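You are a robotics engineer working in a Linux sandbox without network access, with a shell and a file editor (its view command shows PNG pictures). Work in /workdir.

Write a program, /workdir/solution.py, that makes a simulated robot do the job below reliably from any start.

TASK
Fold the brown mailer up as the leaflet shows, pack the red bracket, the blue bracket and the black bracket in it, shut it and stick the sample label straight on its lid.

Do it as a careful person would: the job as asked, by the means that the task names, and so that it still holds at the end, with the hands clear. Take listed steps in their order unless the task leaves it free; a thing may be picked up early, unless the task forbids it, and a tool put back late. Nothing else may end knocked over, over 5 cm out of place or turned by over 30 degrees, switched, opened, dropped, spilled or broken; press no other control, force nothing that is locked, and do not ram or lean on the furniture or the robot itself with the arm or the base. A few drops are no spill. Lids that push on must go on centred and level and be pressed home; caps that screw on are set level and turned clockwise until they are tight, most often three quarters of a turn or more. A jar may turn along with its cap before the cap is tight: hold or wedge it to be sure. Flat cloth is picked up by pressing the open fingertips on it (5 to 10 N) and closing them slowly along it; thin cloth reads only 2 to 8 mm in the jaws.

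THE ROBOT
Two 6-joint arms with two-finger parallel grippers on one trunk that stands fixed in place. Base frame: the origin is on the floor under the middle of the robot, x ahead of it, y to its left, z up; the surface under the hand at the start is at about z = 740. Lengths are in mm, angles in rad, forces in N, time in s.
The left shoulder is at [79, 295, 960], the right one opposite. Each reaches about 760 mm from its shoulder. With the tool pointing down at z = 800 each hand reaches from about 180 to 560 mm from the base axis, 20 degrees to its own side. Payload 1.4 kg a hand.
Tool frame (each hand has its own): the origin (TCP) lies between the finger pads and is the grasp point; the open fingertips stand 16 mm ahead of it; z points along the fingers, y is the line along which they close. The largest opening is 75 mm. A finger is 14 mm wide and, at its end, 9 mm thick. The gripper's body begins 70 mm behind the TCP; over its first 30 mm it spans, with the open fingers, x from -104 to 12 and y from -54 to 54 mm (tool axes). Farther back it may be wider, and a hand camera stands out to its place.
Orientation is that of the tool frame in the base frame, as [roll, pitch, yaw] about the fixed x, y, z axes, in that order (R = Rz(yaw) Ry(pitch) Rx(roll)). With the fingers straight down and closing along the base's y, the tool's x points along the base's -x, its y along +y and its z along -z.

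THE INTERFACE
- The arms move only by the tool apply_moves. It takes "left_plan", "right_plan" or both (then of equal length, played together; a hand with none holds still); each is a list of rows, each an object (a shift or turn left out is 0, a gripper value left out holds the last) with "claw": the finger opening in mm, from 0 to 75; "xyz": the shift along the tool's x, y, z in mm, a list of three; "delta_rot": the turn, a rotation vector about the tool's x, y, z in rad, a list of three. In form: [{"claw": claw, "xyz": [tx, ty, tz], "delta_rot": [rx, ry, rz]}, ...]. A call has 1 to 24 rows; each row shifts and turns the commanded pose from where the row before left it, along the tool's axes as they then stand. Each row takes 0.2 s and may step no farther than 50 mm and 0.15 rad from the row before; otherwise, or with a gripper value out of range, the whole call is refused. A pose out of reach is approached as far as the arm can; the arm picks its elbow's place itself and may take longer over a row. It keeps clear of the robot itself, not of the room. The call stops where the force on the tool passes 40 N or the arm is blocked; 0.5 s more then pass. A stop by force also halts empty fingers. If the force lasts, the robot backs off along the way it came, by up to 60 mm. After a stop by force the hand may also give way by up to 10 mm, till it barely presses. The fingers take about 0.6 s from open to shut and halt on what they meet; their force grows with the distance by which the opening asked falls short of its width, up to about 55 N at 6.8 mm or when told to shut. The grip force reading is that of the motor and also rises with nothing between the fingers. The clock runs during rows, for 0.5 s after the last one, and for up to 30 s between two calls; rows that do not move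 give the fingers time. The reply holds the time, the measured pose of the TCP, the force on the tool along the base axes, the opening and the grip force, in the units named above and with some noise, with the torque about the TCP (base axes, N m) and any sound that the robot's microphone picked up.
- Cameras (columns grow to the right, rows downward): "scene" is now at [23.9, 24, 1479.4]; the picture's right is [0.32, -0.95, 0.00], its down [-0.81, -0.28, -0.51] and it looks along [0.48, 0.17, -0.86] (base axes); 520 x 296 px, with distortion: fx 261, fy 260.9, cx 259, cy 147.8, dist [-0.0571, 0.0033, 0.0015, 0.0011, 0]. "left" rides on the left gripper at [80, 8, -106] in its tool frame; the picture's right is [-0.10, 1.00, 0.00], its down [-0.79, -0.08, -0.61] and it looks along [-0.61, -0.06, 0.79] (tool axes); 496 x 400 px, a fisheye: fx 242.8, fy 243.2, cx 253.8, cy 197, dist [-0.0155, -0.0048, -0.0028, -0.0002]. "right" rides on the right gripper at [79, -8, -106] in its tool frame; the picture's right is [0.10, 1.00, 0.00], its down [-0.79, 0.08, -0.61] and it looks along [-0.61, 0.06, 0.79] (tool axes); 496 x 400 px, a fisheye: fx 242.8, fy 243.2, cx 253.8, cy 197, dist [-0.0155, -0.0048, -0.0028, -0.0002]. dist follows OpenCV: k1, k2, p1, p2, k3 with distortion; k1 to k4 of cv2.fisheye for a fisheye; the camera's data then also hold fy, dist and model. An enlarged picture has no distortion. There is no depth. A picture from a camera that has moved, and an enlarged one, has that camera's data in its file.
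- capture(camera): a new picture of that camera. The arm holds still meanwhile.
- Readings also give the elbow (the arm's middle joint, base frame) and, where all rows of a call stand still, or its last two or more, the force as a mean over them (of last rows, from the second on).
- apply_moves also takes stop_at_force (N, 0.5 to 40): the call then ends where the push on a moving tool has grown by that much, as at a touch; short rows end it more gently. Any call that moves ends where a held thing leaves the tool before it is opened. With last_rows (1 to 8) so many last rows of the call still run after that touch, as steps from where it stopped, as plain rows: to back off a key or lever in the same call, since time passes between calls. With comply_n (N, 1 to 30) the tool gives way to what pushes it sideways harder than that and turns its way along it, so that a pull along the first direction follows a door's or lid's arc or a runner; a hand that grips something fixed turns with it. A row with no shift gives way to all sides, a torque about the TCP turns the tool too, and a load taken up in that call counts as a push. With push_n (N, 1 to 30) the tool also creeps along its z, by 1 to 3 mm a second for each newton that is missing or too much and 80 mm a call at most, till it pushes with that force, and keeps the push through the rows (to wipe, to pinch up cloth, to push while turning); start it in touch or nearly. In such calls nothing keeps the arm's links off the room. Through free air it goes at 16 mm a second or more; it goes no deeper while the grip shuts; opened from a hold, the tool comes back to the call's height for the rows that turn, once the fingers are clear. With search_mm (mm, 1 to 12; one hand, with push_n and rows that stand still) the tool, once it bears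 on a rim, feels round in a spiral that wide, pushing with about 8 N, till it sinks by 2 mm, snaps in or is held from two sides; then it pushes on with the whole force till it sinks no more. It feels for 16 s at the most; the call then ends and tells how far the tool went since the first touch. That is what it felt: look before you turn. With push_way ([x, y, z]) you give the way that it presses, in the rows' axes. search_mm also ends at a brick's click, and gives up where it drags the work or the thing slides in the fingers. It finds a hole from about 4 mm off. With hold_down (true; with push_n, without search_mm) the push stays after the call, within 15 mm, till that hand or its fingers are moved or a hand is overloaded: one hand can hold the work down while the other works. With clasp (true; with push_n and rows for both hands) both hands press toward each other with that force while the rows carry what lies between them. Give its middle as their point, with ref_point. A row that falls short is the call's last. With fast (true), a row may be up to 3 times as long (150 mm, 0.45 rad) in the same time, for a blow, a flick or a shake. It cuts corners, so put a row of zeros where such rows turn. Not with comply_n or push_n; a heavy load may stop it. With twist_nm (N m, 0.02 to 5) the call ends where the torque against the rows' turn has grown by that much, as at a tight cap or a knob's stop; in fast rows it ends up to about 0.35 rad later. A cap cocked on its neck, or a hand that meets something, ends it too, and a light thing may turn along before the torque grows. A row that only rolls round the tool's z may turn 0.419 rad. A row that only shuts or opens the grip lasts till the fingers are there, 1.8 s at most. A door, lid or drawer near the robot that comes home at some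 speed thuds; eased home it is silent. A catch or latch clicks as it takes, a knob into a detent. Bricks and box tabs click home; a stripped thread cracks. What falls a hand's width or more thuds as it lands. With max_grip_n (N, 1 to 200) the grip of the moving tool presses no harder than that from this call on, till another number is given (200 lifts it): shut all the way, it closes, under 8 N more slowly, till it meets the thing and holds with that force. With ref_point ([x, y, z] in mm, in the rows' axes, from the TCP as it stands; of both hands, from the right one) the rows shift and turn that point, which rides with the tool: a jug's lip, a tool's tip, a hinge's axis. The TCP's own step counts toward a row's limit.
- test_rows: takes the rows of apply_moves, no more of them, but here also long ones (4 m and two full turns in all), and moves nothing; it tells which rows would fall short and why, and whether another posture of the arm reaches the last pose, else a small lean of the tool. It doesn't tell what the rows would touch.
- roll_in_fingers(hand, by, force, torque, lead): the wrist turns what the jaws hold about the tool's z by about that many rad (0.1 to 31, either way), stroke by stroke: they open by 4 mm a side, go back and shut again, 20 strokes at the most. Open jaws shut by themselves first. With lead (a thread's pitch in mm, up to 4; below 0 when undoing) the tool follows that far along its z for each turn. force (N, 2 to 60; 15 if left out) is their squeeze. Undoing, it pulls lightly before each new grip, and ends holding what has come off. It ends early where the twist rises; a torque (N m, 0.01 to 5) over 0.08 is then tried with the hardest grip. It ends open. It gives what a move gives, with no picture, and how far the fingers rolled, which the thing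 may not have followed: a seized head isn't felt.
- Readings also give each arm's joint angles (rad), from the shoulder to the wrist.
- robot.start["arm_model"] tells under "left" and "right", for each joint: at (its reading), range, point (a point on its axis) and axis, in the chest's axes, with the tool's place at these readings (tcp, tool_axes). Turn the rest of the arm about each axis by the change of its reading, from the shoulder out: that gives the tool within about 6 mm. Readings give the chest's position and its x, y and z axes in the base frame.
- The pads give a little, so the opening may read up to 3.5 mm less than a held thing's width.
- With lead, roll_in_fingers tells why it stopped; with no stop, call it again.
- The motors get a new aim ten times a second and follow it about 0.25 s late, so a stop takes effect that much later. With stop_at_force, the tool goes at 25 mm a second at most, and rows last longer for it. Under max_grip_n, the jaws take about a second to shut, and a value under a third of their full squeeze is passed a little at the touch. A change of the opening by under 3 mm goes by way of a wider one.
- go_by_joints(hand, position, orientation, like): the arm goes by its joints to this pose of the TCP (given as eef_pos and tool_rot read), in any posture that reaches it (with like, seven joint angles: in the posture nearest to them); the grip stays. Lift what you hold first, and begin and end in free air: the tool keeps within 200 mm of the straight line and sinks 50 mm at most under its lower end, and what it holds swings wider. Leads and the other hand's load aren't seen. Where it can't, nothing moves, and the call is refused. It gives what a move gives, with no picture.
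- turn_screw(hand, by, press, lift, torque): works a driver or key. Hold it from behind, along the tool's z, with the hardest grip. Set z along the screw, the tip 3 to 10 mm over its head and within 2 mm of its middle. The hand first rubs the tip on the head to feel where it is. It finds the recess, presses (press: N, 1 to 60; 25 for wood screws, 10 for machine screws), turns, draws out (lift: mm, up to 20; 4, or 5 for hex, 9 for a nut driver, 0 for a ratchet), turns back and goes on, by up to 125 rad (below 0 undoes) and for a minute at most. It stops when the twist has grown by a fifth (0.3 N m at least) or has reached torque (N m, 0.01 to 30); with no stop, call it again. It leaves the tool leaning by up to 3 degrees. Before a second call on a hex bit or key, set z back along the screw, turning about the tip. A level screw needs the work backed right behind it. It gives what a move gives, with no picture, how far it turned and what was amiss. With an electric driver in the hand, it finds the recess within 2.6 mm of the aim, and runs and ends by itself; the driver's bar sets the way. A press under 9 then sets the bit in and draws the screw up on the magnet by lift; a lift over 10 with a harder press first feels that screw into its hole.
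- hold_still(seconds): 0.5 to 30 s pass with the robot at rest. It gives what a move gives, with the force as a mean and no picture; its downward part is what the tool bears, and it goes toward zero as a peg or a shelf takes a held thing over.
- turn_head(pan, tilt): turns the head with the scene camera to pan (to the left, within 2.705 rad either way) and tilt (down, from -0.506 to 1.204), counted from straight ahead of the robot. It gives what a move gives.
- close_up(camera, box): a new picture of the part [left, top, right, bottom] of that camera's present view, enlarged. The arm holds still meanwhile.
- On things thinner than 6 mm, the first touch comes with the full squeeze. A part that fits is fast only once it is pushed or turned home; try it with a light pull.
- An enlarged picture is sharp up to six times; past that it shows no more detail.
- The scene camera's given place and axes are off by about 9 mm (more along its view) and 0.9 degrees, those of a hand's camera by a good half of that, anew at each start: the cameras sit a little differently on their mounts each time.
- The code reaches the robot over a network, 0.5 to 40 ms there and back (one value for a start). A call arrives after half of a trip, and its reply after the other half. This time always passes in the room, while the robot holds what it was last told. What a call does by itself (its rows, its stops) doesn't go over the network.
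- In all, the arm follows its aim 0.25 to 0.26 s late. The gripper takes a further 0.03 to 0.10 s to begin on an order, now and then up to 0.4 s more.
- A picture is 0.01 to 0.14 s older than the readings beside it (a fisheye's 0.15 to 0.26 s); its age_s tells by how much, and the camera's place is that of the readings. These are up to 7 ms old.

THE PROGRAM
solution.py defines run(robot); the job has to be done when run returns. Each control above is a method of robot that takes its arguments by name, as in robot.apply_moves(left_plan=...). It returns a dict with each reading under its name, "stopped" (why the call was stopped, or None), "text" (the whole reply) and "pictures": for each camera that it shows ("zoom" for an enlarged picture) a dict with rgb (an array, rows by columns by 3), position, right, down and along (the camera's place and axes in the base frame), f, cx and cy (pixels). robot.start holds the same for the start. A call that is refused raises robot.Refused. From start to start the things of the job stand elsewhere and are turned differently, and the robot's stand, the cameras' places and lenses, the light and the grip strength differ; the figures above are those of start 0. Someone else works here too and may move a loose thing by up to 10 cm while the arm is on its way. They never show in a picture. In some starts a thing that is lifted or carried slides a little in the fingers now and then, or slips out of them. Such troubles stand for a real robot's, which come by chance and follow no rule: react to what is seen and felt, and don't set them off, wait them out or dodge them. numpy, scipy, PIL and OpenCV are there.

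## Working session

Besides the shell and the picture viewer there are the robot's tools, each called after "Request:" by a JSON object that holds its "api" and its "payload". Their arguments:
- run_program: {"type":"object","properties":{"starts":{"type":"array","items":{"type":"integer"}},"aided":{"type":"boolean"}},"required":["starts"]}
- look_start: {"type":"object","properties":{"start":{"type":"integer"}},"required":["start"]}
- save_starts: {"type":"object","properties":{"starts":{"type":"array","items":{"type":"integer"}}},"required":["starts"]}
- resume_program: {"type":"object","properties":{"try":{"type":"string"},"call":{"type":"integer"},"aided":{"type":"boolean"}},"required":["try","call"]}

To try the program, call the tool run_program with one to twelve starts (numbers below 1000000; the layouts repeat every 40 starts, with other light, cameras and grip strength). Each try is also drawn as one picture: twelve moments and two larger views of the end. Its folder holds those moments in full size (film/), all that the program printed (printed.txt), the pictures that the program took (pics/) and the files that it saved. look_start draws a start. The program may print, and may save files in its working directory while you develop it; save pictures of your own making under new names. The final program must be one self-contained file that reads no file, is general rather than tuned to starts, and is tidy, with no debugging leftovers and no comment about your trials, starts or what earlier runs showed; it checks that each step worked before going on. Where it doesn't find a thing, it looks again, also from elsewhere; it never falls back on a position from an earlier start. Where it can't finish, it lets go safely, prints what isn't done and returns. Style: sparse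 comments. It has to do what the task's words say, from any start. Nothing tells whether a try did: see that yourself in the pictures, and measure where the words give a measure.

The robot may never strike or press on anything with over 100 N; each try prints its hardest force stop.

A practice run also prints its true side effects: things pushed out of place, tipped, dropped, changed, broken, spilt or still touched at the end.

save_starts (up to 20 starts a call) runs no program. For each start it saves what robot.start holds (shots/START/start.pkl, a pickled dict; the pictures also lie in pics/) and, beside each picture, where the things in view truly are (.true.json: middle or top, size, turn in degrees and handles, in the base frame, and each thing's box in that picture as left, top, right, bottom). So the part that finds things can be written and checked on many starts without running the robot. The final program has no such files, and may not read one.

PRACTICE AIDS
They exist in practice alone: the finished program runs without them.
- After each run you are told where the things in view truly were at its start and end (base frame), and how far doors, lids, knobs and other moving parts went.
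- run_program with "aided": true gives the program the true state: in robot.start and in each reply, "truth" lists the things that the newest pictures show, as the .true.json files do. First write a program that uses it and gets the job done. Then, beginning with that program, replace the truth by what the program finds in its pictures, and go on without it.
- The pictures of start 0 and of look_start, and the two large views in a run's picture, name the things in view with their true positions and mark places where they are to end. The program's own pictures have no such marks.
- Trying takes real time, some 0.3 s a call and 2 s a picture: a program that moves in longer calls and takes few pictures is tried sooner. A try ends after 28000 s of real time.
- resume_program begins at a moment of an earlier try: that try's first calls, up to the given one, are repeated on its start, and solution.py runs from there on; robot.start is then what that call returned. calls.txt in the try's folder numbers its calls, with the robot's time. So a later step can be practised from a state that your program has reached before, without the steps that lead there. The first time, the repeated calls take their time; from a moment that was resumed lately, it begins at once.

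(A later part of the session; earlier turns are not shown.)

```bash
cd /workdir; cat src/g_ways.py
```

```text
# ---------------------------------------------------------------- attitudes and contacts

def attitude(camera, toward=0, tilt=0):
    """Fingers down with the camera standing out to one bearing, then pointed toward another (degrees)."""
    return tipped(Z, toward) @ tipped(-Y, tilt) @ tipped(Z, np.subtract(camera, toward) - 180) @ DOWN


def options(*values):
    """Every combination of the values, as one array for each of them."""
    return vec(*product(*values)).T


def attitudes(cameras, towards, tilts):
    return attitude(*vec(*[(c, a, t) for c in cameras for t in tilts for a in (towards if t else [0])]).T)


ATTITUDES = attitudes(range(0, 360, 18), range(0, 360, 20), (0, 12, 23, 33, 43))
STEEPNESS = (1 + ATTITUDES[:, 2, 2]) * 4
LEVEL = np.concatenate([attitudes((a, a + 180), [a], (8, 18, 26, 34, 42)) for a in range(0, 360, 15)])


def xyz(x, y, z):
    return np.stack(np.broadcast_arrays(x, y, z), -1).astype(float)


def tip_at(r, point, tip=TIP):
    """Poses with these attitudes that have a point of the tool at a point."""
    return stack(r, point - (r @ tip[..., None])[..., 0])


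def tip_corners(r, claw):
    return vec(*[(x, s * (claw / 2 + y), 16) for x in (-6, 8) for y in (0, 9) for s in (-1, 1)]) @ r.swapaxes(-1, -2)


def touching(r, claw, point, push):
    """Poses with the fingertips centred on a point as they come up to it along push."""
    tips = tip_corners(r, claw)
    middle = tips.mean(-2)
    return stack(r, point - middle - push * ((tips - middle[..., None, :]) @ push).max(-1)[..., None])


def standing(r, claw, point, push=0 * Z):
    """As touching, but with the fingertips' lowest corner at the point's height."""
    poses = touching(r, claw, point, push)
    poses[..., 2, 3] = point[..., 2] - tip_corners(r, claw)[..., 2].min(-1)
    return poses


def on_edge(r, point, y):
    """Poses with the lower end of a fingertip's edge, at the tool's y, on a point."""
    return tip_at(r, point, xyz(np.where(r[..., 2, 0] > 0.05, -6, np.where(r[..., 2, 0] < -0.05, 8, 1)), y, 16))


def gripping(panel, point, slant=0, flip=1):
    """Poses with the tips closed on a point of a panel's frame, slanted in its plane toward its y."""
    r = tipped(Z, slant) @ np.c_[-Y, Z, -X] @ tipped(Z, 90 - 90 * np.asarray(flip))
    return panel @ tip_at(r, point)


def toward(r, direction):
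    """+1 where the tool's y has a part along a direction, else -1."""
    return np.sign(r[..., 1] @ direction)


# ---------------------------------------------------------------- ways to raise the front and back walls

WALL = LID_Y - WALL_Y
SPRING = 0.58  # the share of a fold that a crease keeps


def prying(box, hand):
    """One finger stands on the base while the other presses on the front wall's edge and rolls up with it."""
    rolls = (14,) if box.angles["front"] < 4 else (18, 22, 26, 30, 34)
    x, slant, camera, roll = options((-66, -44, 44, 66), (-28, -14, 0, 14, 28), (0, 180), rolls)
    ways = Ways(hand, np.abs(slant) / 7 + np.abs(x) / 40 - roll / 3)
    upright = tipped(Y, slant) @ attitude(camera)

    def pose(angle, claw):
        return box.pose @ on_edge(tipped(-X, angle) @ upright, xyz(x, 21 - WALL_Y, CARD),
                                  toward(upright, Y) * (claw / 2 + 9))

    ways.pose, ways.roll, ways.heel = pose, roll, xyz(1, toward(upright, Y) * 42, 16)
    ways.add(shifted(pose(0, 75), Z * 40), 75)
    for angle, claw in ((0, 75), (roll / 2, 64), (roll, 56)):
        ways.add(pose(angle, claw), claw)
    return ways


def scooping(box, hand):
    """One finger slips under the raised front wall; the jaws shut and swing it upright."""
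    tilts = [t for t in (44, 36, 28, 20, 12, 4) if 55 <= t + box.angles["front"] <= 98] or [44]
    x, slant, camera, tilt = options((-68, -52, -36, 36, 52, 68), (-40, -27, -14, 0, 14, 27, 40), (0, 180), tilts)
    ways = Ways(hand, np.abs(slant) / 7 + np.abs(x) / 40 + (max(tilts) - tilt) / 6)
    upright = tipped(Y, slant) @ attitude(camera)
    r, angle = tipped(X, tilt) @ upright, rad(box.angles["front"])
    low = np.maximum(9 * np.sin(rad(tilt)), WALL * np.sin(angle) - 22)
    y = -WALL_Y - WALL * np.cos(angle) + (WALL * np.sin(angle) - low) * np.tan(rad(tilt))
    for out, back, claw in ((11, 60, 30), (11, 14, 30), (10, 0, 30), (-1, 0, 30), (-1, 0, 8)):
        ways.add(box.pose @ backed(on_edge(r, xyz(x, y - out, low), -toward(upright, Y) * claw / 2), back), claw)
    for lean in (tilt, tilt / 2, 0 * tilt):
        point = xyz(x, -WALL_Y, MID) + (WALL - 16) * xyz(0, -np.sin(rad(lean)), np.cos(rad(lean)))
        ways.add(box.pose @ tip_at(tipped(X, lean) @ upright, point), 0)
    return ways


def hoisting(box, hand):
    """One finger's pad walks the raised front wall's edge up and over."""
    x, slant, camera, lean = options((66, 44, 24), (-28, -14, 0, 14, 28), (0, 180), (0, 10))
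    ways, start = Ways(hand, np.abs(slant) / 7 + lean / 5), box.angles["front"]
    r = tipped(-X, lean) @ tipped(Y, slant) @ attitude(camera)
    for angle, out, up, force in ((start, 9, 45, 0), (start, 9, 0, 0), (start, 0, 0, 5), (45, 0, 0, 6), (65, 0, 0, 6),
                                  (85, 0, 0, 5), (112, 0, 0, 6), (80, 0, 0, 0), (50, 12, 0, 0), (50, 12, 45, 0)):
        point = xyz(SIDES[hand] * x, -WALL_Y - WALL * np.cos(rad(angle)) - out, max(WALL * np.sin(rad(angle)) - 17, 3) + up)
        ways.add(box.pose @ on_edge(r, point, -toward(r, Y) * 37.5), 75, push=box.pose[:3, 1] * force)
    return ways


def pinning(box, hand, spots, claw, folds, inward):
    """The open fingertips press the mailer to the bench, with the hand as far to its own side as may be."""
    s = SIDES[hand]
    poses = np.concatenate([standing(LEVEL, claw, vec(s * x, y, CARD)) for x, y in spots])
    tips = np.abs(spread(poses, xyz(1, (-claw / 2 - 5, claw / 2 + 5), 16))).max(1)
    poses = poses[(tips[:, 0] < max(x for x, _ in spots) + 30) & (tips[:, 1] < 46 + 25 * (box.angles["back"] < 20))]
    aside = (s * spread(poses, hand_points(claw))[..., 0]).min(1)
    poses, aside = poses[aside > -40], aside[aside > -40]
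    ways = Ways(hand, (s * poses[:, 0, 3] * inward - np.minimum(aside, 90) * 0.5) / 3)
    cloud = np.concatenate([box.bent(angles).raised() for angles in [{}] + folds])
    ways.add(box.pose @ backed(poses, 40), claw, cloud)
    ways.add(box.pose @ poses, claw, cloud, push=-14 * Z)
    return ways


def sweeping(box, hand):
    """The closed fingers push the front wall over toward the base."""
    ways, start = Weave(hand, STEEPNESS), box.angles["front"]
    rest, r = box.raised(chain("front")), box.pose[:3, :3] @ ATTITUDES
    for k, angle in enumerate([start] * 3 + [a for a in (70, 90, 110, 125, 137) if a > start + 10] + [147]):
        bent = box.bent({"front": angle})
        push, own = bent.frame("front")[:3, 2], bent.cloud(chain("front"))
        point = at(bent.frame("front"), (43, SIDES[hand] * 22, -MID))
        poses, near = touching(r, 0, point - push * 12 * (k < 2), push), np.linalg.norm(own - point, axis=1) < 35
        ways.add(backed(poses, 50 * (k == 0)), 0, np.r_[rest, own[~near] + push * 4], own[near],
                 17 * unit(push - Z) if angle == 147 else push * np.clip(0.5 * k - 1, 0, 2))
    return ways


def carrying(box, hand, name="front"):
    """A grip on a standing wall from above."""
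    y, slant, flip = options((-58, -28, 28, 58), (-40, -22, 0, 22, 40), (1, -1))
    ways = Ways(hand, np.abs(slant) / 10 + np.abs(y) / 20)
    poses, rest = gripping(box.frame(name), xyz(38, y, 0), slant, flip), box.cloud(but=[name])
    ways.add(backed(poses, 45), 26, rest)
    ways.add(poses, 26, rest)
    return ways


def heeled(box, side, angle=15):
    """The blank tilted about its far rear rim, so that the back ear on one side stands off the bench."""
    s = SIDES[side]
    return box.moved(box.pose @ hinge(vec(-s * END_X, 50.8, 0), unit([0.4 * s, 0.92, 0]), -s * rad(angle)))


def heeling(box, side):
    ways = carrying(box, other(side))
    poses = ways.steps[1][0]
    tilted = heeled(box, side)
    poses = tilted.pose @ inv(box.pose) @ poses
    ways.add(poses, 0)
    ways.add(backed(poses, 55), 30)
    ways.cost = ways.cost + SIDES[side] * (inv(box.pose) @ ways.steps[1][0])[:, 0, 3] / 15
    return ways


# The back wall's fold, the base's pitch, the held ear's fold, and the push downward.
RAISE = ((0, 25, 0, 0), (30, 25, 0, 0), (60, 22, 0, 0), (90, 17, 0, 0), (110, 15, 0, 0), (124, 12, 0, 0))
CRUSH = ((135, 6, -10, 1), (142, 2, -22, 2), (149, 0, -32, 3), (130, 8, -20, 0))
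RELAX = ((115, 14, -18, 0), (100, 14, -14, 0), (86, 10, -10, 0))


def pitched(box, back, pitch, drift=np.eye(4)):
    """The blank as the back wall is levered up. Once its lid is off the bench, it may be drawn farther back."""
    pose = box.pose @ blend(np.eye(4), drift, min(back / 80, 1))
    return box.bent({"back": back}).moved(pose @ hinge(vec(0, -WALL_Y, 0), X, rad(pitch)))


def levering(box, side, drift):
    """The flat back ear is the handle by which the back wall is folded against the bench."""
    s, ear = SIDES[side], side + " back ear"
    slant, = options((22, 25, 28, 32))
    ways = Ways(side, np.abs(slant - 28) / 3)

    def grip(state, angle):
        return gripping(state.bent({ear: angle}).frame(ear), vec(29, 16 * s, 0), slant * s, s)

    first = grip(heeled(box, side), 12) if box.angles["back"] < 30 else grip(box, box.angles[ear])
    ways.add(backed(first, 60), 60)
    ways.add(first, 60)
    for back, pitch, angle, force in tuple(row for row in RAISE if row[0] > box.angles["back"] - 5) + CRUSH + RELAX:
        ways.add(grip(pitched(box, back, pitch, drift), angle), 0, push=-Z * force)
    ways.add(backed(ways.steps[-1][0], 50), 24)
    return ways


def crushing(box, hand):
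    """The closed fingers bear down on the back wall while the other hand holds it folded over."""
    r = box.pose[:3, :3] @ attitudes(range(0, 360, 24), range(0, 360, 45), (0, 14, 28))
    ways = Ways(hand, (1 + r[:, 2, 2]) * 12)
    for (back, pitch, *_), force, off in zip(RAISE[-1:] * 2 + CRUSH + CRUSH[-1:], (0, 0, 3, 8, 14, 0, 0), (50, 4, 0, 0, 0, 4, 50)):
        bent = pitched(box, back, pitch)
        push, wall = bent.frame("back")[:3, 2], bent.cloud(["back"])
        point = at(bent.frame("back"), (41, -SIDES[hand] * 30, -MID)) + off * unit(Z - push)
        ways.add(touching(r, 0, point, push), 0, bent.raised(["back"]), wall, force * unit(push - Z))
    return ways


# ---------------------------------------------------------------- ways to close a side

def tucking(box, side, name, last=143):
    """The closed fingers sweep an ear in, low above the base."""
    ways, start = Weave(side, STEEPNESS), box.angles[name]
    rest, r = box.raised([name]), box.pose[:3, :3] @ ATTITUDES
    for k, angle in enumerate([start] * 3 + [a for a in (30, 60, 90, 115, 132) if a > start + 10] + [last]):
        bent = box.bent({name: angle})
        push, own = unit(bent.frame(name)[:3, 2] * (1, 1, 0)), bent.cloud([name])
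        point = at(bent.frame(name), (np.interp(angle, (0, 60), (43, 39)), 0, -MID))
        point[2] = TABLE + np.interp(angle, (100, 135), (12, 6))
        poses = standing(r, 0, point - push * 8 * (k < 2), push)
        ways.add(backed(poses, 50 * (k == 0)), 0, np.r_[rest, own[own[:, 2] > point[2] + 30] + push * 4], own,
                 push * min(0.3 * k, 1.2) * (k > 1))
    return ways


EARS = {side: [side + " front ear", side + " back ear"] for side in SIDES}


def flap(side):
    return chain(side + " outer")


# The trailing finger's place (x, z), the opening, the push inward, and whether it bears down.
CURL = ((228, 22, 75, 0, 0), (226, -1, 75, 0, 0), (225, 0, 75, 0, 1), (208, 0, 75, 4.5, 1), (212, 0, 75, 10, 1),
        (211, 16, 75, 10, 0), (205, 31, 75, 9, 0), (194, 44, 66, 7, 0), (178, 52, 50, 4, 0), (160, 54, 32, 2, 0),
        (142, 48, 26, 1.5, 0), (175, 52, 55, 0, 0), (197, 54, 72, 0, 0), (200, 100, 72, 0, 0))


def curling(box, side, weight=4):
    """One finger's pad walks the side flap's end up and in, which breaks its upper creases."""
    s = SIDES[side]
    lean, = options((15, 24, 33))
    ways, r = Ways(side, lean / 6), tipped(X, lean) @ tipped(Y, s * 5) @ attitude(-90)
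    inward, rest = -s * box.pose[:3, 0], box.raised(flap(side))
    for x, z, claw, force, down in CURL:
        ways.add(box.pose @ tip_at(r, vec(s * x, -3, z), vec(8, toward(r[0], s * X) * claw / 2, 16)), claw,
                 rest if x > 170 else NOTHING, push=inward * force - Z * down * weight)
    return ways


def unfurling(box, side):
    """The closed fingers get under a side flap that has curled in too far, and sweep it open."""
    s = SIDES[side]
    lean, = options((15, 24, 33))
    ways, r = Ways(side, lean / 6), tipped(X, lean) @ tipped(Y, s * 5) @ attitude(-90)
    for x, z, out, down in ((58, 110, 0, 0), (58, 56, 0, 0), (104, 52, 1, 0), (150, 38, 3, 2), (175, 26, 3, 5),
                            (190, 14, 2, 6), (200, 40, 0, 0), (225, 60, 0, 0), (225, 110, 0, 0)):
        ways.add(box.pose @ standing(r, 0, vec(s * x, -3, z)), 0, box.raised(flap(side) + EARS[side]),
                 push=s * box.pose[:3, 0] * out - Z * down)
    return ways


def lifting(box, side):
    """A grip on the inner wall lifts the outer one, which breaks its crease."""
    s = SIDES[side]
    slant, = options((20, 30, 40))
    ways, inward = Ways(side, np.abs(slant - 28) / 4), -s * box.pose[:3, 0]

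    def grip(outer, slope):
        bent = box.bent({side + " outer": outer, side + " top": slope - outer - 3, side + " inner": 3})
        return gripping(bent.frame(side + " inner"), vec(30, -5 * s, 0), -slant * s, s)

    start, slope = box.angles[side + " outer"], np.clip(sum(box.angles[name] for name in flap(side)), 50, 80)
    ways.add(backed(grip(start, slope), 50), 45)
    ways.add(grip(start, slope), 45)
    for outer, slope in ((max(20, start), 64), (max(40, start), 68), (60, 74), (72, 80)):
        ways.add(grip(outer, slope), 0, push=3 * (Z * np.cos(rad(outer)) + inward * np.sin(rad(outer))))
    ways.add(grip(40, 66), 0)
    ways.add(backed(grip(40, 66), 45), 40)
    return ways


def nudging(box, side, wall):
    """The closed fingers push a leaning wall upright from outside; the back wall by a wing of its lid."""
    s, start = SIDES[side], box.angles[wall]
    name, spot, past = ("front", (43, s * 60, -MID), 3) if wall == "front" else (side + " wing", (36, s * 6, -MID), 8)
    ways, r = Weave(side, STEEPNESS), box.pose[:3, :3] @ ATTITUDES
    for angle, back, ahead, force in ((start, 50, -14, 0), (start, 0, -14, 0), (94, 0, past, 1)):
        bent = box.bent({wall: angle})
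        push, point, cloud = bent.frame(name)[:3, 2], at(bent.frame(name), spot), bent.raised()
        near = np.linalg.norm(cloud - point, axis=1) < 40
        poses = backed(touching(r, 0, point + push * ahead, push), back)
        ways.add(poses, 0, cloud[~near] + push * max(ahead, 0), cloud[near] + push * max(ahead, 0), push * force)
    return ways


# The trailing finger's place (x, z), the opening, the leans outward and forward, the pushes inward and down.
ROLL = ((230, 70, 70, 42, 20, 0, 0), (230, 17, 70, 42, 20, 0, 0), (200, 16, 70, 42, 18, 0, 0),
        (165, 16, 70, 42, 15, 0.5, 0), (139, 24, 62, 42, 15, 0.5, 0), (112, 40, 50, 42, 15, 0.5, 0),
        (96, 44, 50, 42, 18, 0.5, 0), (96, 44, 50, 30, 22, 0.5, 0), (96, 44, 50, 18, 28, 0.5, 1),
        (96, 40, 47, 8, 30, 0.5, 2), (96, 33, 41, 3, 30, 0.5, 3), (96, 24, 31, 2, 30, 0.5, 2),
        (96, 13, 24, 0, 30, 0.5, 1))
CLICK = ((97, 9, 11, -4, 30, 0, 0), (99, 12, 24, -2, 30, 0, 0), (99, 30, 24, -3, 30, 0, 0), (99, 30, 12, -6, 30, 0, 0),
         (97, 14, 12, -6, 30, 0, 8), (99, 12, 24, -2, 30, 0, 0))
LEAVE = ((104, 22, 60, 0, 30, 0, 0), (108, 84, 60, 0, 30, 0, 0))


def clamping(box, side):
    """A light grip on a finished side wall."""
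    s = SIDES[side]
    y, slant, flip = options((-36, -24, -8, 8), (12, 18, 24, 30, 36, 44), (1, -1))
    ways, wall = Ways(side, np.abs(y) / 12 + slant / 24), flap(side) + EARS[side]
    poses = box.pose @ tip_at(tipped(X, slant) @ attitude(-90 * flip), xyz(s * 90, y, 20))
    ways.add(backed(poses, 60), 30, box.raised(wall))
    ways.add(poses, 30, box.raised(wall))
    ways.grip = 6.5
    return ways


def seating(box, side):
    """The closed fingertips press on the top of a rolled wall."""
    forward, lean = options((10, 20, 30, 40), (0, 12))
    ways, s = Ways(side, forward / 10 + lean / 4), SIDES[side]
    poses = box.pose @ standing(tipped(X, forward) @ tipped(Y, s * lean) @ attitude(-90), 0, vec(s * 90, -6, 61))
    for up, force in ((30, 0), (0, 0), (0, 16), (0, 0), (30, 0)):
        ways.add(shifted(poses, Z * up), 0, box.raised(flap(side) + EARS[side]), push=-Z * force)
    return ways


def rolling(box, side):
    """One finger raises the outer wall while the other rolls the inner wall over it."""
    s = SIDES[side]
    extra, = options((0, 5, 10))
    ways = Ways(side, extra / 3)
    for x, z, claw, lean, forward, force, down in ROLL + CLICK + LEAVE:
        r = tipped(X, forward + extra) @ tipped(Y, s * lean) @ attitude(-90)
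        y = -np.tan(rad(30)) * max(z - 44, 0) * (x < 200)
        ways.add(box.pose @ tip_at(r, vec(s * x, y, z), vec(8, toward(r[0], s * X) * claw / 2, 16)), claw,
                 push=-s * box.pose[:3, 0] * force - Z * down)
    return ways


# ---------------------------------------------------------------- ways to fold and shut the lid

def lid_attitudes(box, side, slant, swing, flip):
    """Fingers pointing inward along the lid's plane and closing across it."""
    s = SIDES[side]
    r = gripping(np.eye(4), 0 * X, -s * (90 - slant), flip)[:, :3, :3]
    return box.frame("lid")[:3, :3] @ r @ tipped(X, swing * flip)


def holding(box, side):
    """A pinch on the lid and its flat wing."""
    slant, flip = options((0, 15, 30, 45, 60), (1, -1))
    ways, rest = Ways(side), box.cloud(but=[side + " wing", "lid"])
    poses = tip_at(lid_attitudes(box, side, slant, 0 * slant, flip),
                   at(box.frame("lid"), (38, -SIDES[side] * (WING_X - 12), 0)))
    ways.add(backed(poses, 70), 40, box.cloud())
    ways.add(poses, 40, rest)
    return ways


def bending(box, side, name):
    """A grip on a wing or on the tuck turns it on its crease."""
    s = SIDES[side]
    if name == "tuck":
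        spot, slant, flip = options(range(3), (0, 20, 35, 50, 65, 80, 90), (1, -1))
        point, slant, angles = vec((30, 52, 0), (24, 62, 0), (34, 30, 0))[spot.astype(int)] * (1, -s, 1), -s * slant, (30, 55, 75, 95, 75, 55)
    else:
        y, slant, flip = options((-10, 0, 8), (0, 15, 30, 45, 60), (1, -1))
        point, slant, angles = xyz(24, y * s, 0), s * slant, (20, 42, 65, 42)
    ways, rest = Ways(side), box.cloud(but=[name])
    poses = [gripping(box.bent({name: a}).frame(name), point, slant, flip) for a in (box.angles[name], *angles)]
    ways.add(backed(poses[0], 50), 30, rest)
    ways.add(poses[0], 30, rest)
    for pose in poses[1:]:
        ways.add(pose, 0, rest)
    ways.add(poses[-1], 30, rest)
    ways.add(backed(poses[-1], 50), 30, rest)
    return ways


def folding(box, side):
    """One finger pushes a wing over while the other passes behind the lid; then they pinch it flat."""
    name = side + " wing"
    slant, swing, flip = options((0, 8, 15, 22, 30, 38, 45, 60), (-8, 0, 8), (1, -1))
    ways, r = Ways(side, np.abs(swing) / 5), lid_attitudes(box, side, slant, swing, flip)
    crease, rest = box.crease(name), box.cloud(but=[name, "lid"])
    y = at(inv(crease), at(box.frame("lid"), (55, 0, 0)))[1]
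    lead = xyz(1, toward(r, crease[:3, 2]) * 24.5, 16)
    ways.add(backed(tip_at(r, at(crease, (40, y, -4)), lead), 45), 40, box.cloud())
    for x, z, along, across in ((40, -4, 0, 0), (33, 18, 0, 0.5), (18, 34, -1, 1), (0, 38, -2, 0.3),
                                (-20, 38, -3, -0.5), (-42, 38, -2.5, -0.5)):
        ways.add(tip_at(r, at(crease, (x, y, z)), lead), 40, rest, push=crease[:3, :3] @ vec(along, 0, across))
    ways.add(shifted(ways.steps[-1][0], -crease[:3, 2] * 13), 0, rest)
    return ways


def tipping(box, hand, grips):
    """The hand that pinches the lid folds it forward against the bench."""
    ways, hold = Ways(hand), inv(box.frame("lid")) @ grips
    for angle, force in ((box.angles["lid"], 0), (15, 3), (30, 3), (45, 3), (28, 0)):
        lid = box.bent({"lid": angle}).frame("lid")
        ways.add(lid @ hold, 0, push=-Z * force)
    return ways


STOPS = (5, 25, 45)


def backing(box, hand):
    """One finger stands on the bench, and so makes the other a firm stop halfway up the back wall."""
    s, claw = SIDES[hand], 40
    r = attitudes(range(0, 360, 15), range(0, 360, 15), (24, 32, 40, 48))
    wall = inv(box.pose) @ box.frame("back")
    tips = tip_corners(r, claw)
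    lead = tips[np.arange(len(r)), (tips @ wall[:3, 2]).argmax(1)]
    height = lead[:, 2] - tips[..., 2].min(1)
    r, lead, height = (a[height > 20] for a in (r, lead, height))
    y = WALL_Y + MID + height / np.tan(rad(box.angles["back"]))
    poses = np.concatenate([stack(r, xyz(s * x, y, height) - lead) for x in STOPS])
    ways = Ways(hand, np.repeat(STOPS, len(r)) / 6 - np.tile(np.minimum(height, 36), len(STOPS)) / 5)
    lid = np.concatenate([box.bent({"lid": a}).cloud(["lid", "tuck"]) for a in (box.angles["lid"], 60)])
    ways.add(box.pose @ shifted(poses, (0, 20, 20)), claw, box.cloud())
    ways.add(box.pose @ shifted(poses, Y * 2), claw, np.r_[lid, box.cloud(but=["lid", "tuck", "back", "base"])], box.cloud(["back"]), -12 * Z)
    ways.lines = s * np.repeat(STOPS, len(r))
    return ways


# The lid's slope, the tuck's fold, and the push on the tuck.
TUCK = ((122, 68, 1.5), (131, 86, 4.5), (138, 108, 7), (146, 112, 7.5), (158, 109, 6))


def shutting(box, hand, line=None, deeper=0):
    """The lower finger steers the tuck in behind the front wall, then the upper one brings the lid down."""
    line = -5 * SIDES[hand] if line is None else line
    tilt, lean, swing, camera, aside = options((42, 48), (-24, -12, 0, 12, 24), (-24, -12, 0, 12, 24), (0, 180), (0, 12, 24))
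    ways, x = Ways(hand, (np.abs(lean) + np.abs(swing)) / 8 + aside / 3), line + SIDES[hand] * aside
    r = box.pose[:3, :3] @ tipped(Z, swing) @ tipped(Y, lean) @ tipped(X, tilt) @ attitude(camera)
    lower, back, lid, tuck = -toward(r, box.pose[:3, 1]), *(box.angles[name] for name in ("back", "lid", "tuck"))
    for slope, fold, force in ((0, tuck - 26, 0), (0, tuck - 6, 0), *TUCK):
        bent = box.bent({"lid": max(lid, slope - back), "tuck": fold + deeper * force / 5})
        panel = bent.frame("tuck")
        ways.add(tip_at(r, at(panel, xyz(40, -x, -MID)), xyz(1, lower * 21, 16)), 42,
                 bent.raised(chain("lid") + ["front"]), push=panel[:3, :3] @ vec(-min(force, 1), 0, force))
    for y, z, claw, force in ((-51, 57, 42, 2), (-60, 62, 30, 0), (-60, 62, 22, 0)):
        ways.add(tip_at(r, at(box.pose, xyz(x, y, z)), xyz(1, lower * claw / 2, 16)), claw,
                 push=box.pose[:3, :3] @ vec(0, force, -4))
    ways.add(shifted(ways.steps[-1][0], Z * 34), 22)
    return ways


def pressing(box, hand):
    """The closed fingertips press the lid home."""
    poses = box.pose @ standing(LEVEL, 0, vec(0, -34, 60))
    ways = Ways(hand, (1 + LEVEL[:, 2, 2]) * 8)
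    for up, force in ((70, 0), (25, 0), (0, 0), (0, 8), (0, 0), (60, 0)):
        ways.add(shifted(poses, Z * up), 0, box.cloud() if up > 60 else NOTHING, push=-Z * force)
    return ways


# ---------------------------------------------------------------- ways to move the brackets and the label

def cuboid(xs, ys, zs):
    return vec(*product(xs, ys, zs))


STANDING = np.array([cuboid((-12, 12), (-33, 33), (0, 5)), cuboid((-4, 4), (-29, 29), (0, 30)),
                     cuboid((-7, 7), (-31, -21), (31, 36)), cuboid((-7, 7), (21, 31), (31, 36))])
LYING = frame(rot(Y * rad(99)), (-16, 0, 12))
BRACKET = {False: STANDING, True: at(LYING, STANDING)}


def moving(hand, name, start, lies, ends, cloud, claw=48, twists=(-20, 0, 20), leans=(0,)):
    """A grip across a bracket takes it from one pose to any of the others. Jaws set askew turn it as they shut."""
    camera, tilt, twist, lean, end = options((90, 270), (-46, -36, -24, -12, 0, 12, 24, 36, 46), twists, leans,
                                             range(len(ends)))
    ways = Ways(hand, np.abs(tilt) / 12 + np.abs(twist) / 9 + np.abs(lean) / 5, but=[name])
    ways.ends, r = ends[end.astype(int)], attitude(camera, camera + 180, tilt)
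    claw, height, held = (claw + 13, 8, 36) if lies else (claw, 14, 8)
    hold, askew = tip_at(r, Z * height), tipped(Z, twist) @ tipped(Y, lean) @ r
    pick = tip_at(askew, xyz(-lean / 20, 0, height))
    pick[:, 2, 3] += np.maximum(3 - pick[:, 2, 3] - tip_corners(askew, claw)[..., 2].min(1), 0)
    pick = start @ pick
    own = np.r_[cuboid((-7, 7), (-33, -20, 20, 33), (8, 22, 36)), cuboid((-12, 12), (-22, 0, 22), [6])]
    ways.add(backed(pick, 60), claw, cloud)
    ways.add(pick, claw, cloud, at(start @ LYING if lies else start, own))
    ways.add(shifted(pick, Z * 70), held)
    ways.add(shifted(ways.ends @ hold, Z * 70), held, cloud)
    ways.add(ways.ends @ hold, held + 16, cloud)
    ways.add(backed(ways.ends @ hold, 75), held + 16, cloud)
    return ways


MANNERS = ({}, {"claw": 62, "twists": (-42, 42)}, {"claw": 38, "twists": (-35, -18, 0, 18, 35), "leans": (-42, -24, 24, 42)})


def slots(box, x):
    return np.array([box.pose @ flat(x, 6, yaw, CARD + 1) for yaw in (0, np.pi)])


FAR_END = (0, 24)


def label_places(box):
    return [box.pose @ flat(18, 4, turn, 59) for turn in (0, np.pi)]


def labelling(box, hand, label, place):
    """A pinch on the label's overhang takes it off the feeder and lays it on the lid."""
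    slope, slant, flip = options((25, 35, 45), (-75, -55, -35, -18, 0, 18, 35, 55, 75), (1, -1))
    ways = Ways(hand, np.abs(slope - 25) / 8 + np.abs(slant) / 25, but=["label"])
    ways.place = place

    def grip(slope, up):
        edge = stack(tipped(Z, -90) @ tipped(-Y, slope), xyz(np.sign(slant) * np.minimum(np.abs(slant) / 3, 18), -26, up))
        return gripping(edge, 0 * X, slant, flip)

    pick, lay = label @ grip(slope, 0), place @ grip(slope + 8, 9)
    ways.add(backed(pick, 45), 30, box.cloud())
    ways.add(pick, 30, box.cloud())
    ways.add(shifted(pick, Z * 15 - label[:3, 1] * 10), 0)
    ways.add(shifted(pick, Z * 70 - label[:3, 1] * 30), 0)
    ways.add(shifted(lay, Z * 60), 0)
    ways.add(lay, 0, box.cloud(but=["lid"]))
    for back, up in ((0, 6), (14, 6), (40, 10), (60, 40)):
        ways.add(shifted(lay, Z * up - place[:3, 1] * back), 14)
    return ways.helped(dabbing(other(hand), place, [FAR_END]), slice(-5, None, 2))


def dabbing(hand, place, spots, cloud=NOTHING):
    """The closed fingertips press on spots of the label."""
    ways = Ways(hand, (1 + LEVEL[:, 2, 2]) * 8)
    for spot in spots:
        poses = place @ standing(LEVEL, 0, vec(*spot, 0))
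        ways.add(shifted(poses, Z * 22), 0, cloud)
        ways.add(poses, 0, cloud)
    return ways
```

```bash
cd /workdir; sed -n 345,660p src/n_job.py
```

```text
            more, there = self.search(bare, works, room + 3)
            if more > room + 3:
                place, path = there, slide(bare, self.box, there)[0] @ inv(self.box.pose)
                for colour in list(self.brackets):
                    bench = self.bench.without(*set(self.brackets) - {colour})
                    if (self.rate(bench, works, place[None], -8)[0] < min(more, 9) - 1
                            or (footing(bench, self.box, path) < np.minimum(footing(bare, self.box, path), 8)).any()):
                        self.shelve(colour)
        return place

    def make_room(self, work, wishes=()):
        """Slides the mailer to where the work has room. Tells which hand is to lead."""
        place = self.find_place([work], wishes)
        aim, enough = place, min(self.rate(self.bench, [work], place[None], -12)[0], 11) - 3
        for count in range(6):
            off = distances(place, self.box.pose)
            if off < 9 or off < 25 and self.rate(self.bench, [work], self.box.pose[None], -12)[0] > enough:
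                break
            if count > 1 and off < 25:
                aim = blend(place, place @ inv(self.box.pose) @ aim, 0.7)
            self.haul(aim)
        places = np.array([place, self.box.pose])
        return max(work, key=lambda lead: np.clip(rate_places(self.rig, self.bench, places, *work[lead], -12), -15, 8).sum())

    def hauling(self, place):
        """Grips on a wall; the farther they can take the mailer on its way, the better."""
        box, path, choices = self.box, slide(self.bench, self.box, place)[0], []
        if box.angles["front"] < 14:
            raise Failed("the front wall lies too low for a grip")
        grip = clamping if box.angles["lid"] > 12 else carrying if box.angles["front"] > 72 else scooping
        for hand in HANDS:
            ways = grip(box, hand)
            ways.paths = (path @ inv(box.pose))[:, None] @ ways.steps[-1][0]
            free = [leeway(self.rig[hand], self.bench, np.r_[poses, backed(poses, 45)], 26).reshape(2, -1).min(0)
                    for poses in ways.paths]
            ways.places, ways.progress = path, np.cumprod(np.array(free) > 2, 0).sum(0)
            ways.cost = ways.cost + 60 * (1 - ways.progress / len(path)) + 8 * (ways.progress < len(path))
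            choices.append(ways)
        return choices

    def haul(self, place):
        rig, ways = self.rig, self.approach(lambda: self.hauling(place))
        hand, legs, count = ways.hand, ways.legs, max(ways.progress[ways.way], 1)
        scooped = len(legs) > 2
        if scooped:
            self.enter(hand, legs[1])
            rig.go(hand, legs[2:4], 4)
            rig.go(hand, legs[4], 4, rest=2)
            rig.grip(hand, 0, 0)
            rig.go(hand, legs[5:], 4, 0.08)
            if rig[hand].width < 1:
                raise Failed("the fingers missed the front wall")
        else:
            self.take(hand, legs[1], "wall", ways.grip)
        rig.go(hand, list(ways.paths[:count, ways.way]), 12, 0.08)
        shift = ways.places[count - 1] @ inv(self.box.pose)
        self.box = self.box.moved(ways.places[count - 1])
        if scooped:
            rig.wait(4)
            poses = shift @ np.array([leg[0] for leg in legs[6:4:-1]])
            free = leeway(rig[hand], self.bench, np.r_[poses, backed(poses, 45)], 30).reshape(2, -1).min(0)
            rig.go(hand, [rig[hand].aim, *poses[np.cumprod(free > 2) > 0]], 5, 0.08, 0)
            self.expect({"front": max(52, self.box.angles["front"])})
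        self.drop(hand, legs[0][1], 45)
        self.park(hand)
        self.observe()

    # ------------------------------------------------------------ the front and back walls

    def pry_front(self):
        rig, ways = self.rig, self.approach(lambda: [prying(self.box, hand) for hand in HANDS])
        hand, k, rest = ways.hand, ways.way, self.box.angles["front"]
        arm, press, span = rig[hand], -20 * Z, 12 + WALL * np.cos(rad(rest))
        claw = min(75, span + 8)
        first = ways.pose(-2, claw)[k]
        self.enter(hand, (shifted(first, Z * (10 + WALL * np.sin(rad(rest)))), claw))
        rig.go(hand, [first, (first, claw, press)], 4)
        claw = span - 5
        rig.grip(hand, claw)
        arm.contact = ways.heel[k]
        for angle in range(6, int(ways.roll[k]) + 1, 4):
            if arm.squeeze < 7.5:
                claw -= 3.3
                if claw < 42:
                    break
                rig.grip(hand, claw)
            rig.go(hand, (ways.pose(angle, arm.width + 4)[k], claw, press))
        rig.wait(6)
        rig.go(hand, (arm.aim, claw, press / 2), rest=0)
        rig.go(hand, (ways.pose(angle, 75)[k], 75, press / 2), 3)
        arm.contact = TIP
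        rig.go(hand, [arm.aim, shifted(arm.aim, Z * 20), shifted(ways.pose(angle / 2, 75)[k], Z * 60)], 12, 0.1, 0)
        self.expect({"front": max(rest, 0.55 * angle + rest / 2)})

    def lift_front(self):
        if self.box.angles["front"] > 17 and self.choose([scooping(self.box, hand) for hand in HANDS]).room > 2:
            self.haul(self.find_place([front_work(self.box)], [back_work(self.box)]))
        else:
            self.pry_front()

    def set_front(self):
        rig, hand = self.rig, self.make_room(front_work(self.box))
        pinned = self.pin(lambda: wall_pin(self.box, other(hand)), self.postures(sweeping(self.box, hand)))
        legs = self.approach(lambda: [sweeping(self.box, hand)]).legs
        self.enter(hand, legs[1])
        rig.go(hand, legs[2:-1] + [(legs[-1][0], 0, legs[-2][2])])
        rig.press(hand, legs[-1])
        rig.wait(8)
        rig.go(hand, [leg[0] for leg in legs[:2:-1] + legs[1::-1]], 8, 0.1, 0)
        self.expect({"front": 85})
        self.unpin(other(hand), pinned)

    def take_ear(self, hand):
        """Grips a back ear; while it lies flat, the other hand tilts the blank for that. Gives the legs to come."""
        holder, box = other(hand), self.box
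        if box.angles["back"] < 30:
            legs = self.approach(lambda: [heeling(self.box, hand)], self.postures(levering(box, hand))[:2]).legs
            self.take(holder, legs[1], "front wall")
            self.rig.go(holder, legs[2], 10, 0.06)
            with self.as_if(heeled(self.box, hand)) as box:
                legs = self.approach(lambda: [levering(box, hand)], look=lambda _: None).legs
                self.take(hand, legs[1], "back ear")
                self.drop(holder, 30, 55)
                self.park(holder)
        else:
            legs = self.approach(lambda: [levering(self.box, hand)]).legs
            self.take(hand, legs[1], "back ear")
        return legs[2:-1]

    def set_back(self):
        rig, hand = self.rig, self.make_room(back_work(self.box))
        helper, legs = other(hand), self.take_ear(hand)
        raising, holding, relaxing = legs[:-7], legs[-7:-3], legs[-3:]
        self.expect({"back": 85, hand + " back ear": -5})
        rig.go(hand, raising, 8, 0.06)
        try:
            with self.as_if(pitched(self.box, *RAISE[-1][:2])) as box:
                mate = np.r_[posture(rig[hand]), postures(rig[hand], holding)]
                legs = self.approach(lambda: [crushing(box, helper)], mate, lambda _: None).legs
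                self.enter(helper, legs[1])
                rig.move(6, 0.06, **{hand: holding[:3], helper: legs[2:4] + [(legs[4][0], 0, legs[3][2])]})
                rig.press(helper, legs[4])
                rig.wait(8)
                rig.move(6, 0.06, **{hand: holding[3], helper: legs[5]})
                rig.go(helper, legs[6], 12, rest=0)
                self.park(helper)
        finally:
            if not rig[helper].push.any():
                rig.go(hand, relaxing, 8, 0.06)
        self.drop(hand, 24, 50)

    # ------------------------------------------------------------ the sides

    def tuck_ear(self, side, name):
        legs = self.approach(lambda: [tucking(self.box, side, name)]).legs
        self.enter(side, legs[1])
        self.rig.go(side, legs[2:])
        self.rig.wait(6)
        self.rig.go(side, [leg[0] for leg in legs[-2:-5:-1]] + [backed(legs[-4][0], 60)], 8, 0.1, 0)
        self.expect({name: 82})
        self.observe(side)

    def tuck_ears(self, side):
        work, *later = side_works(self.box, side)
        self.make_room(work, later)
        pin = side_pin(self.box, other(side))
        mate = [self.postures(tucking(self.box, side, name).part(k).helped(pin)) for name in EARS[side] for k in (0, -1)]
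        pinned = self.pin(lambda: side_pin(self.box, other(side)), np.concatenate(mate))
        for name in EARS[side] * 2:
            if self.box.angles[name] < 62:
                self.tuck_ear(side, name)
        self.unpin(other(side), pinned)

    def braced(self, hand, legs, step, rest):
        """Legs against whose push the other hand, which pins the mailer, leans."""
        pin = self.rig[other(hand)]
        leaning = [(pin.aim, pin.claw, pin.push * Z - leg[2] * (0.85, 0.85, 0)) for leg in legs]
        self.rig.move(step, 0.07, rest, **{hand: legs, pin.hand: leaning})

    def curl(self, side, weight):
        legs, arm = self.approach(lambda: [curling(self.box, side, weight)]).legs, self.rig[side]
        self.enter(side, legs[1])
        self.rig.go(side, legs[2])
        for leg in legs[3:6]:
            self.braced(side, [leg], 5, 2)
            if (at(arm.pose, TIP) - at(leg[0], TIP)) @ self.box.pose[:3, 0] * SIDES[side] < -17:
                self.braced(side, [(pose, arm.claw, 0 * Z) for pose in (arm.pose, shifted(arm.pose, Z * 70))], 10, 0)
                self.expect({side + " top": 0, side + " inner": 0})
                break
        else:
            self.braced(side, legs[6:-3], 5, 1)
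            self.rig.wait(5)
            self.braced(side, legs[-3:], 10, 0)
            self.expect({side + " outer": 3, side + " top": 40, side + " inner": 12})
        self.observe(side)

    def unfurl(self, side):
        legs = self.approach(lambda: [unfurling(self.box, side)]).legs
        self.enter(side, legs[1])
        self.braced(side, legs[2:6], 5, 1)
        self.rig.wait(6)
        self.braced(side, legs[6:], 8, 0)
        self.expect({side + " outer": 10, side + " top": 20, side + " inner": 30}, 30)
        self.observe(side)

    def lift(self, side):
        legs = self.approach(lambda: [lifting(self.box, side)]).legs
        self.take(side, legs[1], "inner wall")
        self.rig.go(side, legs[2:-2], 5)
        self.rig.wait(6)
        self.rig.go(side, legs[-2], 8, rest=0)
        self.drop(side, 40, 45)
        self.expect({side + " outer": 40, side + " top": 26, side + " inner": 6})
        self.observe(side)

    def furled(self, side):
        return sum(self.box.angles[name] for name in flap(side)[1:]) > 88 and not self.rolled(side)

    def raise_flap(self, side):
        _, work, later = side_works(self.box, side)
        self.make_room(work, [later])
        pin = partial(base_pin, hand=other(side))
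        mate = np.r_[self.postures(curling(self.box, side).helped(pin(self.box))), self.postures(lifting(self.box, side))]
        pinned = self.pin(lambda: pin(self.box), mate)
        if self.furled(side):
            self.unfurl(side)
        for weight in (4, 6, 3, 8, None):
            if sum(self.box.angles[name] for name in flap(side)) > 36:
                break
            if not weight:
                raise Failed("a side flap stays flat")
            self.curl(side, weight)
        for least in (22, 33):
            if self.box.angles[side + " outer"] < least and not self.furled(side):
                self.lift(side)
        self.unpin(other(side), pinned)

    def nudge_wall(self, side, wall):
        legs = self.approach(lambda: [nudging(self.box, side, wall)], look=lambda _: None).legs
        self.enter(side, legs[1])
        self.rig.go(side, legs[2], 4, rest=4)
        self.rig.go(side, legs[1::-1], 8, rest=0)
        self.expect({wall: 86}, 6)

    def roll(self, side):
        rig, legs = self.rig, self.approach(lambda: [rolling(self.box, side)]).legs
        self.enter(side, legs[1])
        self.expect({side + " outer": 90, side + " top": 78, side + " inner": 100}, 40)
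        for leg in legs[2:len(ROLL)] + legs[len(ROLL):-len(LEAVE)] * 3:
            if self.home(side) or not rig.strive(side, leg, 5):
                break
        rig.go(side, legs[-len(LEAVE):], 8, rest=0)
        self.observe(side)

    def seat(self, side):
        legs = self.approach(lambda: [seating(self.box, side)]).legs
        self.rig.go(side, legs[1:3], 4, rest=5)
        self.rig.go(side, legs[3:], 8, rest=0)

    def home(self, side):
        """Whether both tabs of the side in hand have been heard to click into their slots."""
        self.tabs[side] += self.rig.clicks
        self.rig.clicks = 0
        return self.tabs[side] >= 2

    def rolled(self, side):
        return self.box.angles[side + " outer"] > 80 and self.box.angles[side + " inner"] > 85

    def close_side(self, side):
        self.make_room(side_works(self.box, side)[2])
        pin = partial(side_pin, hand=other(side))
        pinned = self.pin(lambda: pin(self.box), self.postures(rolling(self.box, side).helped(pin(self.box))))
        for wall in ("front", "back") * (not self.locked):
            if self.box.angles[wall] < 85 and self.choose([nudging(self.box, side, wall)]).room > -3:
                self.nudge_wall(side, wall)
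        try:
            self.roll(side)
            self.unpin(other(side), pinned)
            for _ in range(2):
                if self.rolled(side) and not self.home(side):
                    self.seat(side)
        finally:
            if self.home(side):
                self.locked.append(side)
                self.box = locked(self.box, side)

    # ------------------------------------------------------------ the brackets

    def carry(self, colour, ends):
        """Moves a bracket to one of the poses that ends() gives."""
        def make():
            return [moving(hand, colour, self.brackets[colour], self.lies[colour], ends(), self.box.raised(), **manner)
                    for hand in HANDS for manner in MANNERS]

        rig, ways = self.rig, self.approach(make, look=self.watching(colour + " bracket", partial(self.spot, colour)))
        hand, legs, shift, before = ways.hand, ways.legs, np.eye(4), self.box.pose
        self.take(hand, legs[1], colour + " bracket")
        try:
            rig.go(hand, legs[2][0], 12)
            self.travel(hand, legs[3][0], 0, ways.but)
            if rig[hand].width > 1 and self.in_box(ways.ends[ways.way]):
                self.observe(hand)
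                shift = self.box.pose @ inv(before)
                self.travel(hand, shift @ legs[3][0], 0, ways.but)
            if rig[hand].width < 1:
                raise Failed("the %s bracket has slipped out of the fingers" % colour)
        except Failed:
            if rig[hand].width > 1:
                self.travel(hand, legs[2][0], 0, ways.but)
                rig.go(hand, legs[1][0], 8)
            raise
        self.enter(hand, shifted(shift @ legs[4][0], Z * 8))
        rig.go(hand, shift @ legs[4][0], 4)
        rig.grip(hand, max(legs[4][1], rig[hand].width + 12))
        rig.go(hand, shift @ legs[5][0], 12, rest=0)
        self.place_bracket(colour, shift @ ways.ends[ways.way], self.lies[colour])
```

```bash
cd /workdir; cat tmp/cfg.py; cat tmp/e.py; cat lg.py; cat exp/dry.py; cat tmp/dry2.py; cat tmp/dd.sh; cat build.py
```

```text
STOP=(); MAXFAIL=5; STEPS=26; UNAIDED=True; SEEN=(); WATCHED=[]
def prepare(job):
    trace(job,('haul','pry_front','set_front','set_back','close_side','pack','fold_flaps','shut','press_lid','lay_label','smooth_label'))
    import traceback
    tr=Job.travel
    def travel(self,hand,pose,claw,but=(),high=False):
        tr(self,hand,pose,claw,but,high)
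        if high: record(self,'held',[self.look('scene',pose[:3,3]+cuboid((-110,110),(-110,110),[-20])),self.look(hand),self.look(other(hand))],hand=hand,pose=self.rig[hand].pose,box=self.box.pose)
    Job.travel=travel
import sys,glob; sys.path.insert(0,'/workdir')
from sub import sub
def cut(p,a,b,new):
    f=glob.glob('/workdir/src/%s_*.py'%p)[0]; s=open(f).read(); i=s.index(a); j=s.index(b,i) if b else len(s); open(f,'w').write(s[:i]+new+s[j:])
import sys,re
run=sys.argv[1]; a=int(sys.argv[2]) if len(sys.argv)>2 else 0; b=int(sys.argv[3]) if len(sys.argv)>3 else 99999
out='';n=0;last=None;rep=0
for l in open('runs/%s/log.txt'%(run if '_' in run else run.replace(':','_start'))):
    m=re.search(r'[#\[](\d+)',l); n=int(m[1]) if m and ('#' in l or l.strip().startswith('[')) else n
    if not a<=n<=b or 'held thing left' in l or l.startswith('gauge'): continue
    top=not l.startswith(' '); l=re.sub(r' +',' ',l.strip())
    for x,y in (('While trying to','WTT'),(r'stopped in row \d+ ',''),('the force on the tool passed its limit at 40 N.*','40N'),('; the commanded pose.*',''),(r'hand out of reach: row [\d, ]+\(row \d+: ',''),('the arm would meet the other arm','meet'),(r' \(1 is at the shoulder\)',''),(r'; short by ([\d.]+) mm.*',r' \1'),('leant on something, up to','leant'),('the ','')): l=re.sub(x,y,l)
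    if l.startswith('['):
        key=re.sub(r'[\d.]+','',l)
        if key==last and 'click' not in l: rep+=1; continue
        last=key
    if l.startswith('ERR'):
        key=re.sub(r'[\d.]+','',l)
        if key==globals().get('le'): continue
        le=key
    if l.startswith('#') and not re.search('=|tilt',l) and int(re.search(r' d(\d+)',l)[1])<10: continue
    if rep: out+='(x%d)'%(rep+1); rep=0
    out+=('\n' if top else '; ')+l[:130]
print('==',run,out)
"dry run with ideal physics"
exec(open('/workdir/tmp/t2.py').read().split("if __name__")[0])
import traceback
class Refused(Exception): pass
Job.troubles=property(lambda self:(Failed,Refused))
def dry(n,angles=None,pose=None,locked_=(),packed=False):
    j=mkjob(n,not packed); rig=j.rig; rig.robot=types.SimpleNamespace(Refused=Refused)
    if angles: j.box=Box(pose if pose is not None else j.box.pose,angles)
    for s in locked_: j.locked.append(s); j.box=locked(j.box,s)
    if packed: j.packed=dict(zip(BRACKETS,SLOTS))
    def play(rows,restore=True):
        for h,(p,c) in rows[-1].items():
            a=rig[h]; a.command=p; a.claw=c; a.q=a.want; a.width=max(c,3); a.squeeze=9
        if any(f.name=='roll' for f in traceback.extract_stack()): rig.clicks+=0.2
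    rig.play=play; rig.call=lambda *a,**k: None
    j.observe=lambda hand=None: None; j.spot=lambda *a,**k: True; j.spot_label=lambda *a,**k: True; j.sight_label=lambda *a: None; j.label_on_lid=lambda: np.eye(4)
    ap=j.approach
    def approach(make,mate=None,look=None):
        t=time.time(); w=ap(make,mate,look); print('   %s/%s %s room %.0f %.0fs'%(*[f.name for f in traceback.extract_stack()[-3:-1]],w.hand,w.room,time.time()-t),flush=True); return w
    j.approach=approach; fp=j.find_place
    def find_place(works,wishes=()):
        t=time.time(); p=fp(works,wishes); print('   place',pz(p),'%.0f'%j.rate(j.bench,works,p[None],-12)[0],['%.0f'%j.rate(j.bench,[w],p[None],-12)[0] for w in wishes],'%.0fs'%(time.time()-t)); return p
    j.find_place=find_place; pe=j.pending
    def pending():
        w,s=pe(); print(w,pz(j.box.pose),flush=True); return w,s
    j.pending=pending
    return j
if __name__=='__main__':
    j=dry(int(sys.argv[1])); j.work()
exec(open('/workdir/exp/dry.py').read().rsplit('if __name__',1)[0])
for n in map(int,sys.argv[1:]):
    j=dry(n); pe=j.pending; cnt=[0]; print('LAYOUT',n,j.bench.front,pz(j.label),{c:pz(p) for c,p in j.brackets.items()})
    j.box=j.box.bent({'front':25})
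    def pending():
        w,s=pe(); cnt[0]+=1
        return (None,None) if 'ears' in w or cnt[0]>7 else (w,s)
    j.pending=pending; j.work()
for f in "$@"; do echo "== $f"; awk '/^   [a-z_]*\//{ if ($4+0<6) printf "%s ", $1":"$2":"$4; next} {printf "\n%s; ", $0}' $f | tr -s ' ' | sed ':a;N;$!ba;s/\n place/ place/g' | cut -c1-220; echo; done
import sys,glob,base64,zlib
parts=sorted(glob.glob('src/[a-y]_*.py'))
s=''.join(open(p).read() for p in parts)
for extra in sys.argv[1:]:
    if extra.endswith('.state'): s+='\nSTATE=globals().get("STATE",[])+[%r]\n'%base64.b64encode(zlib.compress(open(extra,'rb').read())).decode()
    else: s+='\n\n'+open(extra).read()
open('solution.py','w').write(s)
compile(s,'solution.py','exec')
```

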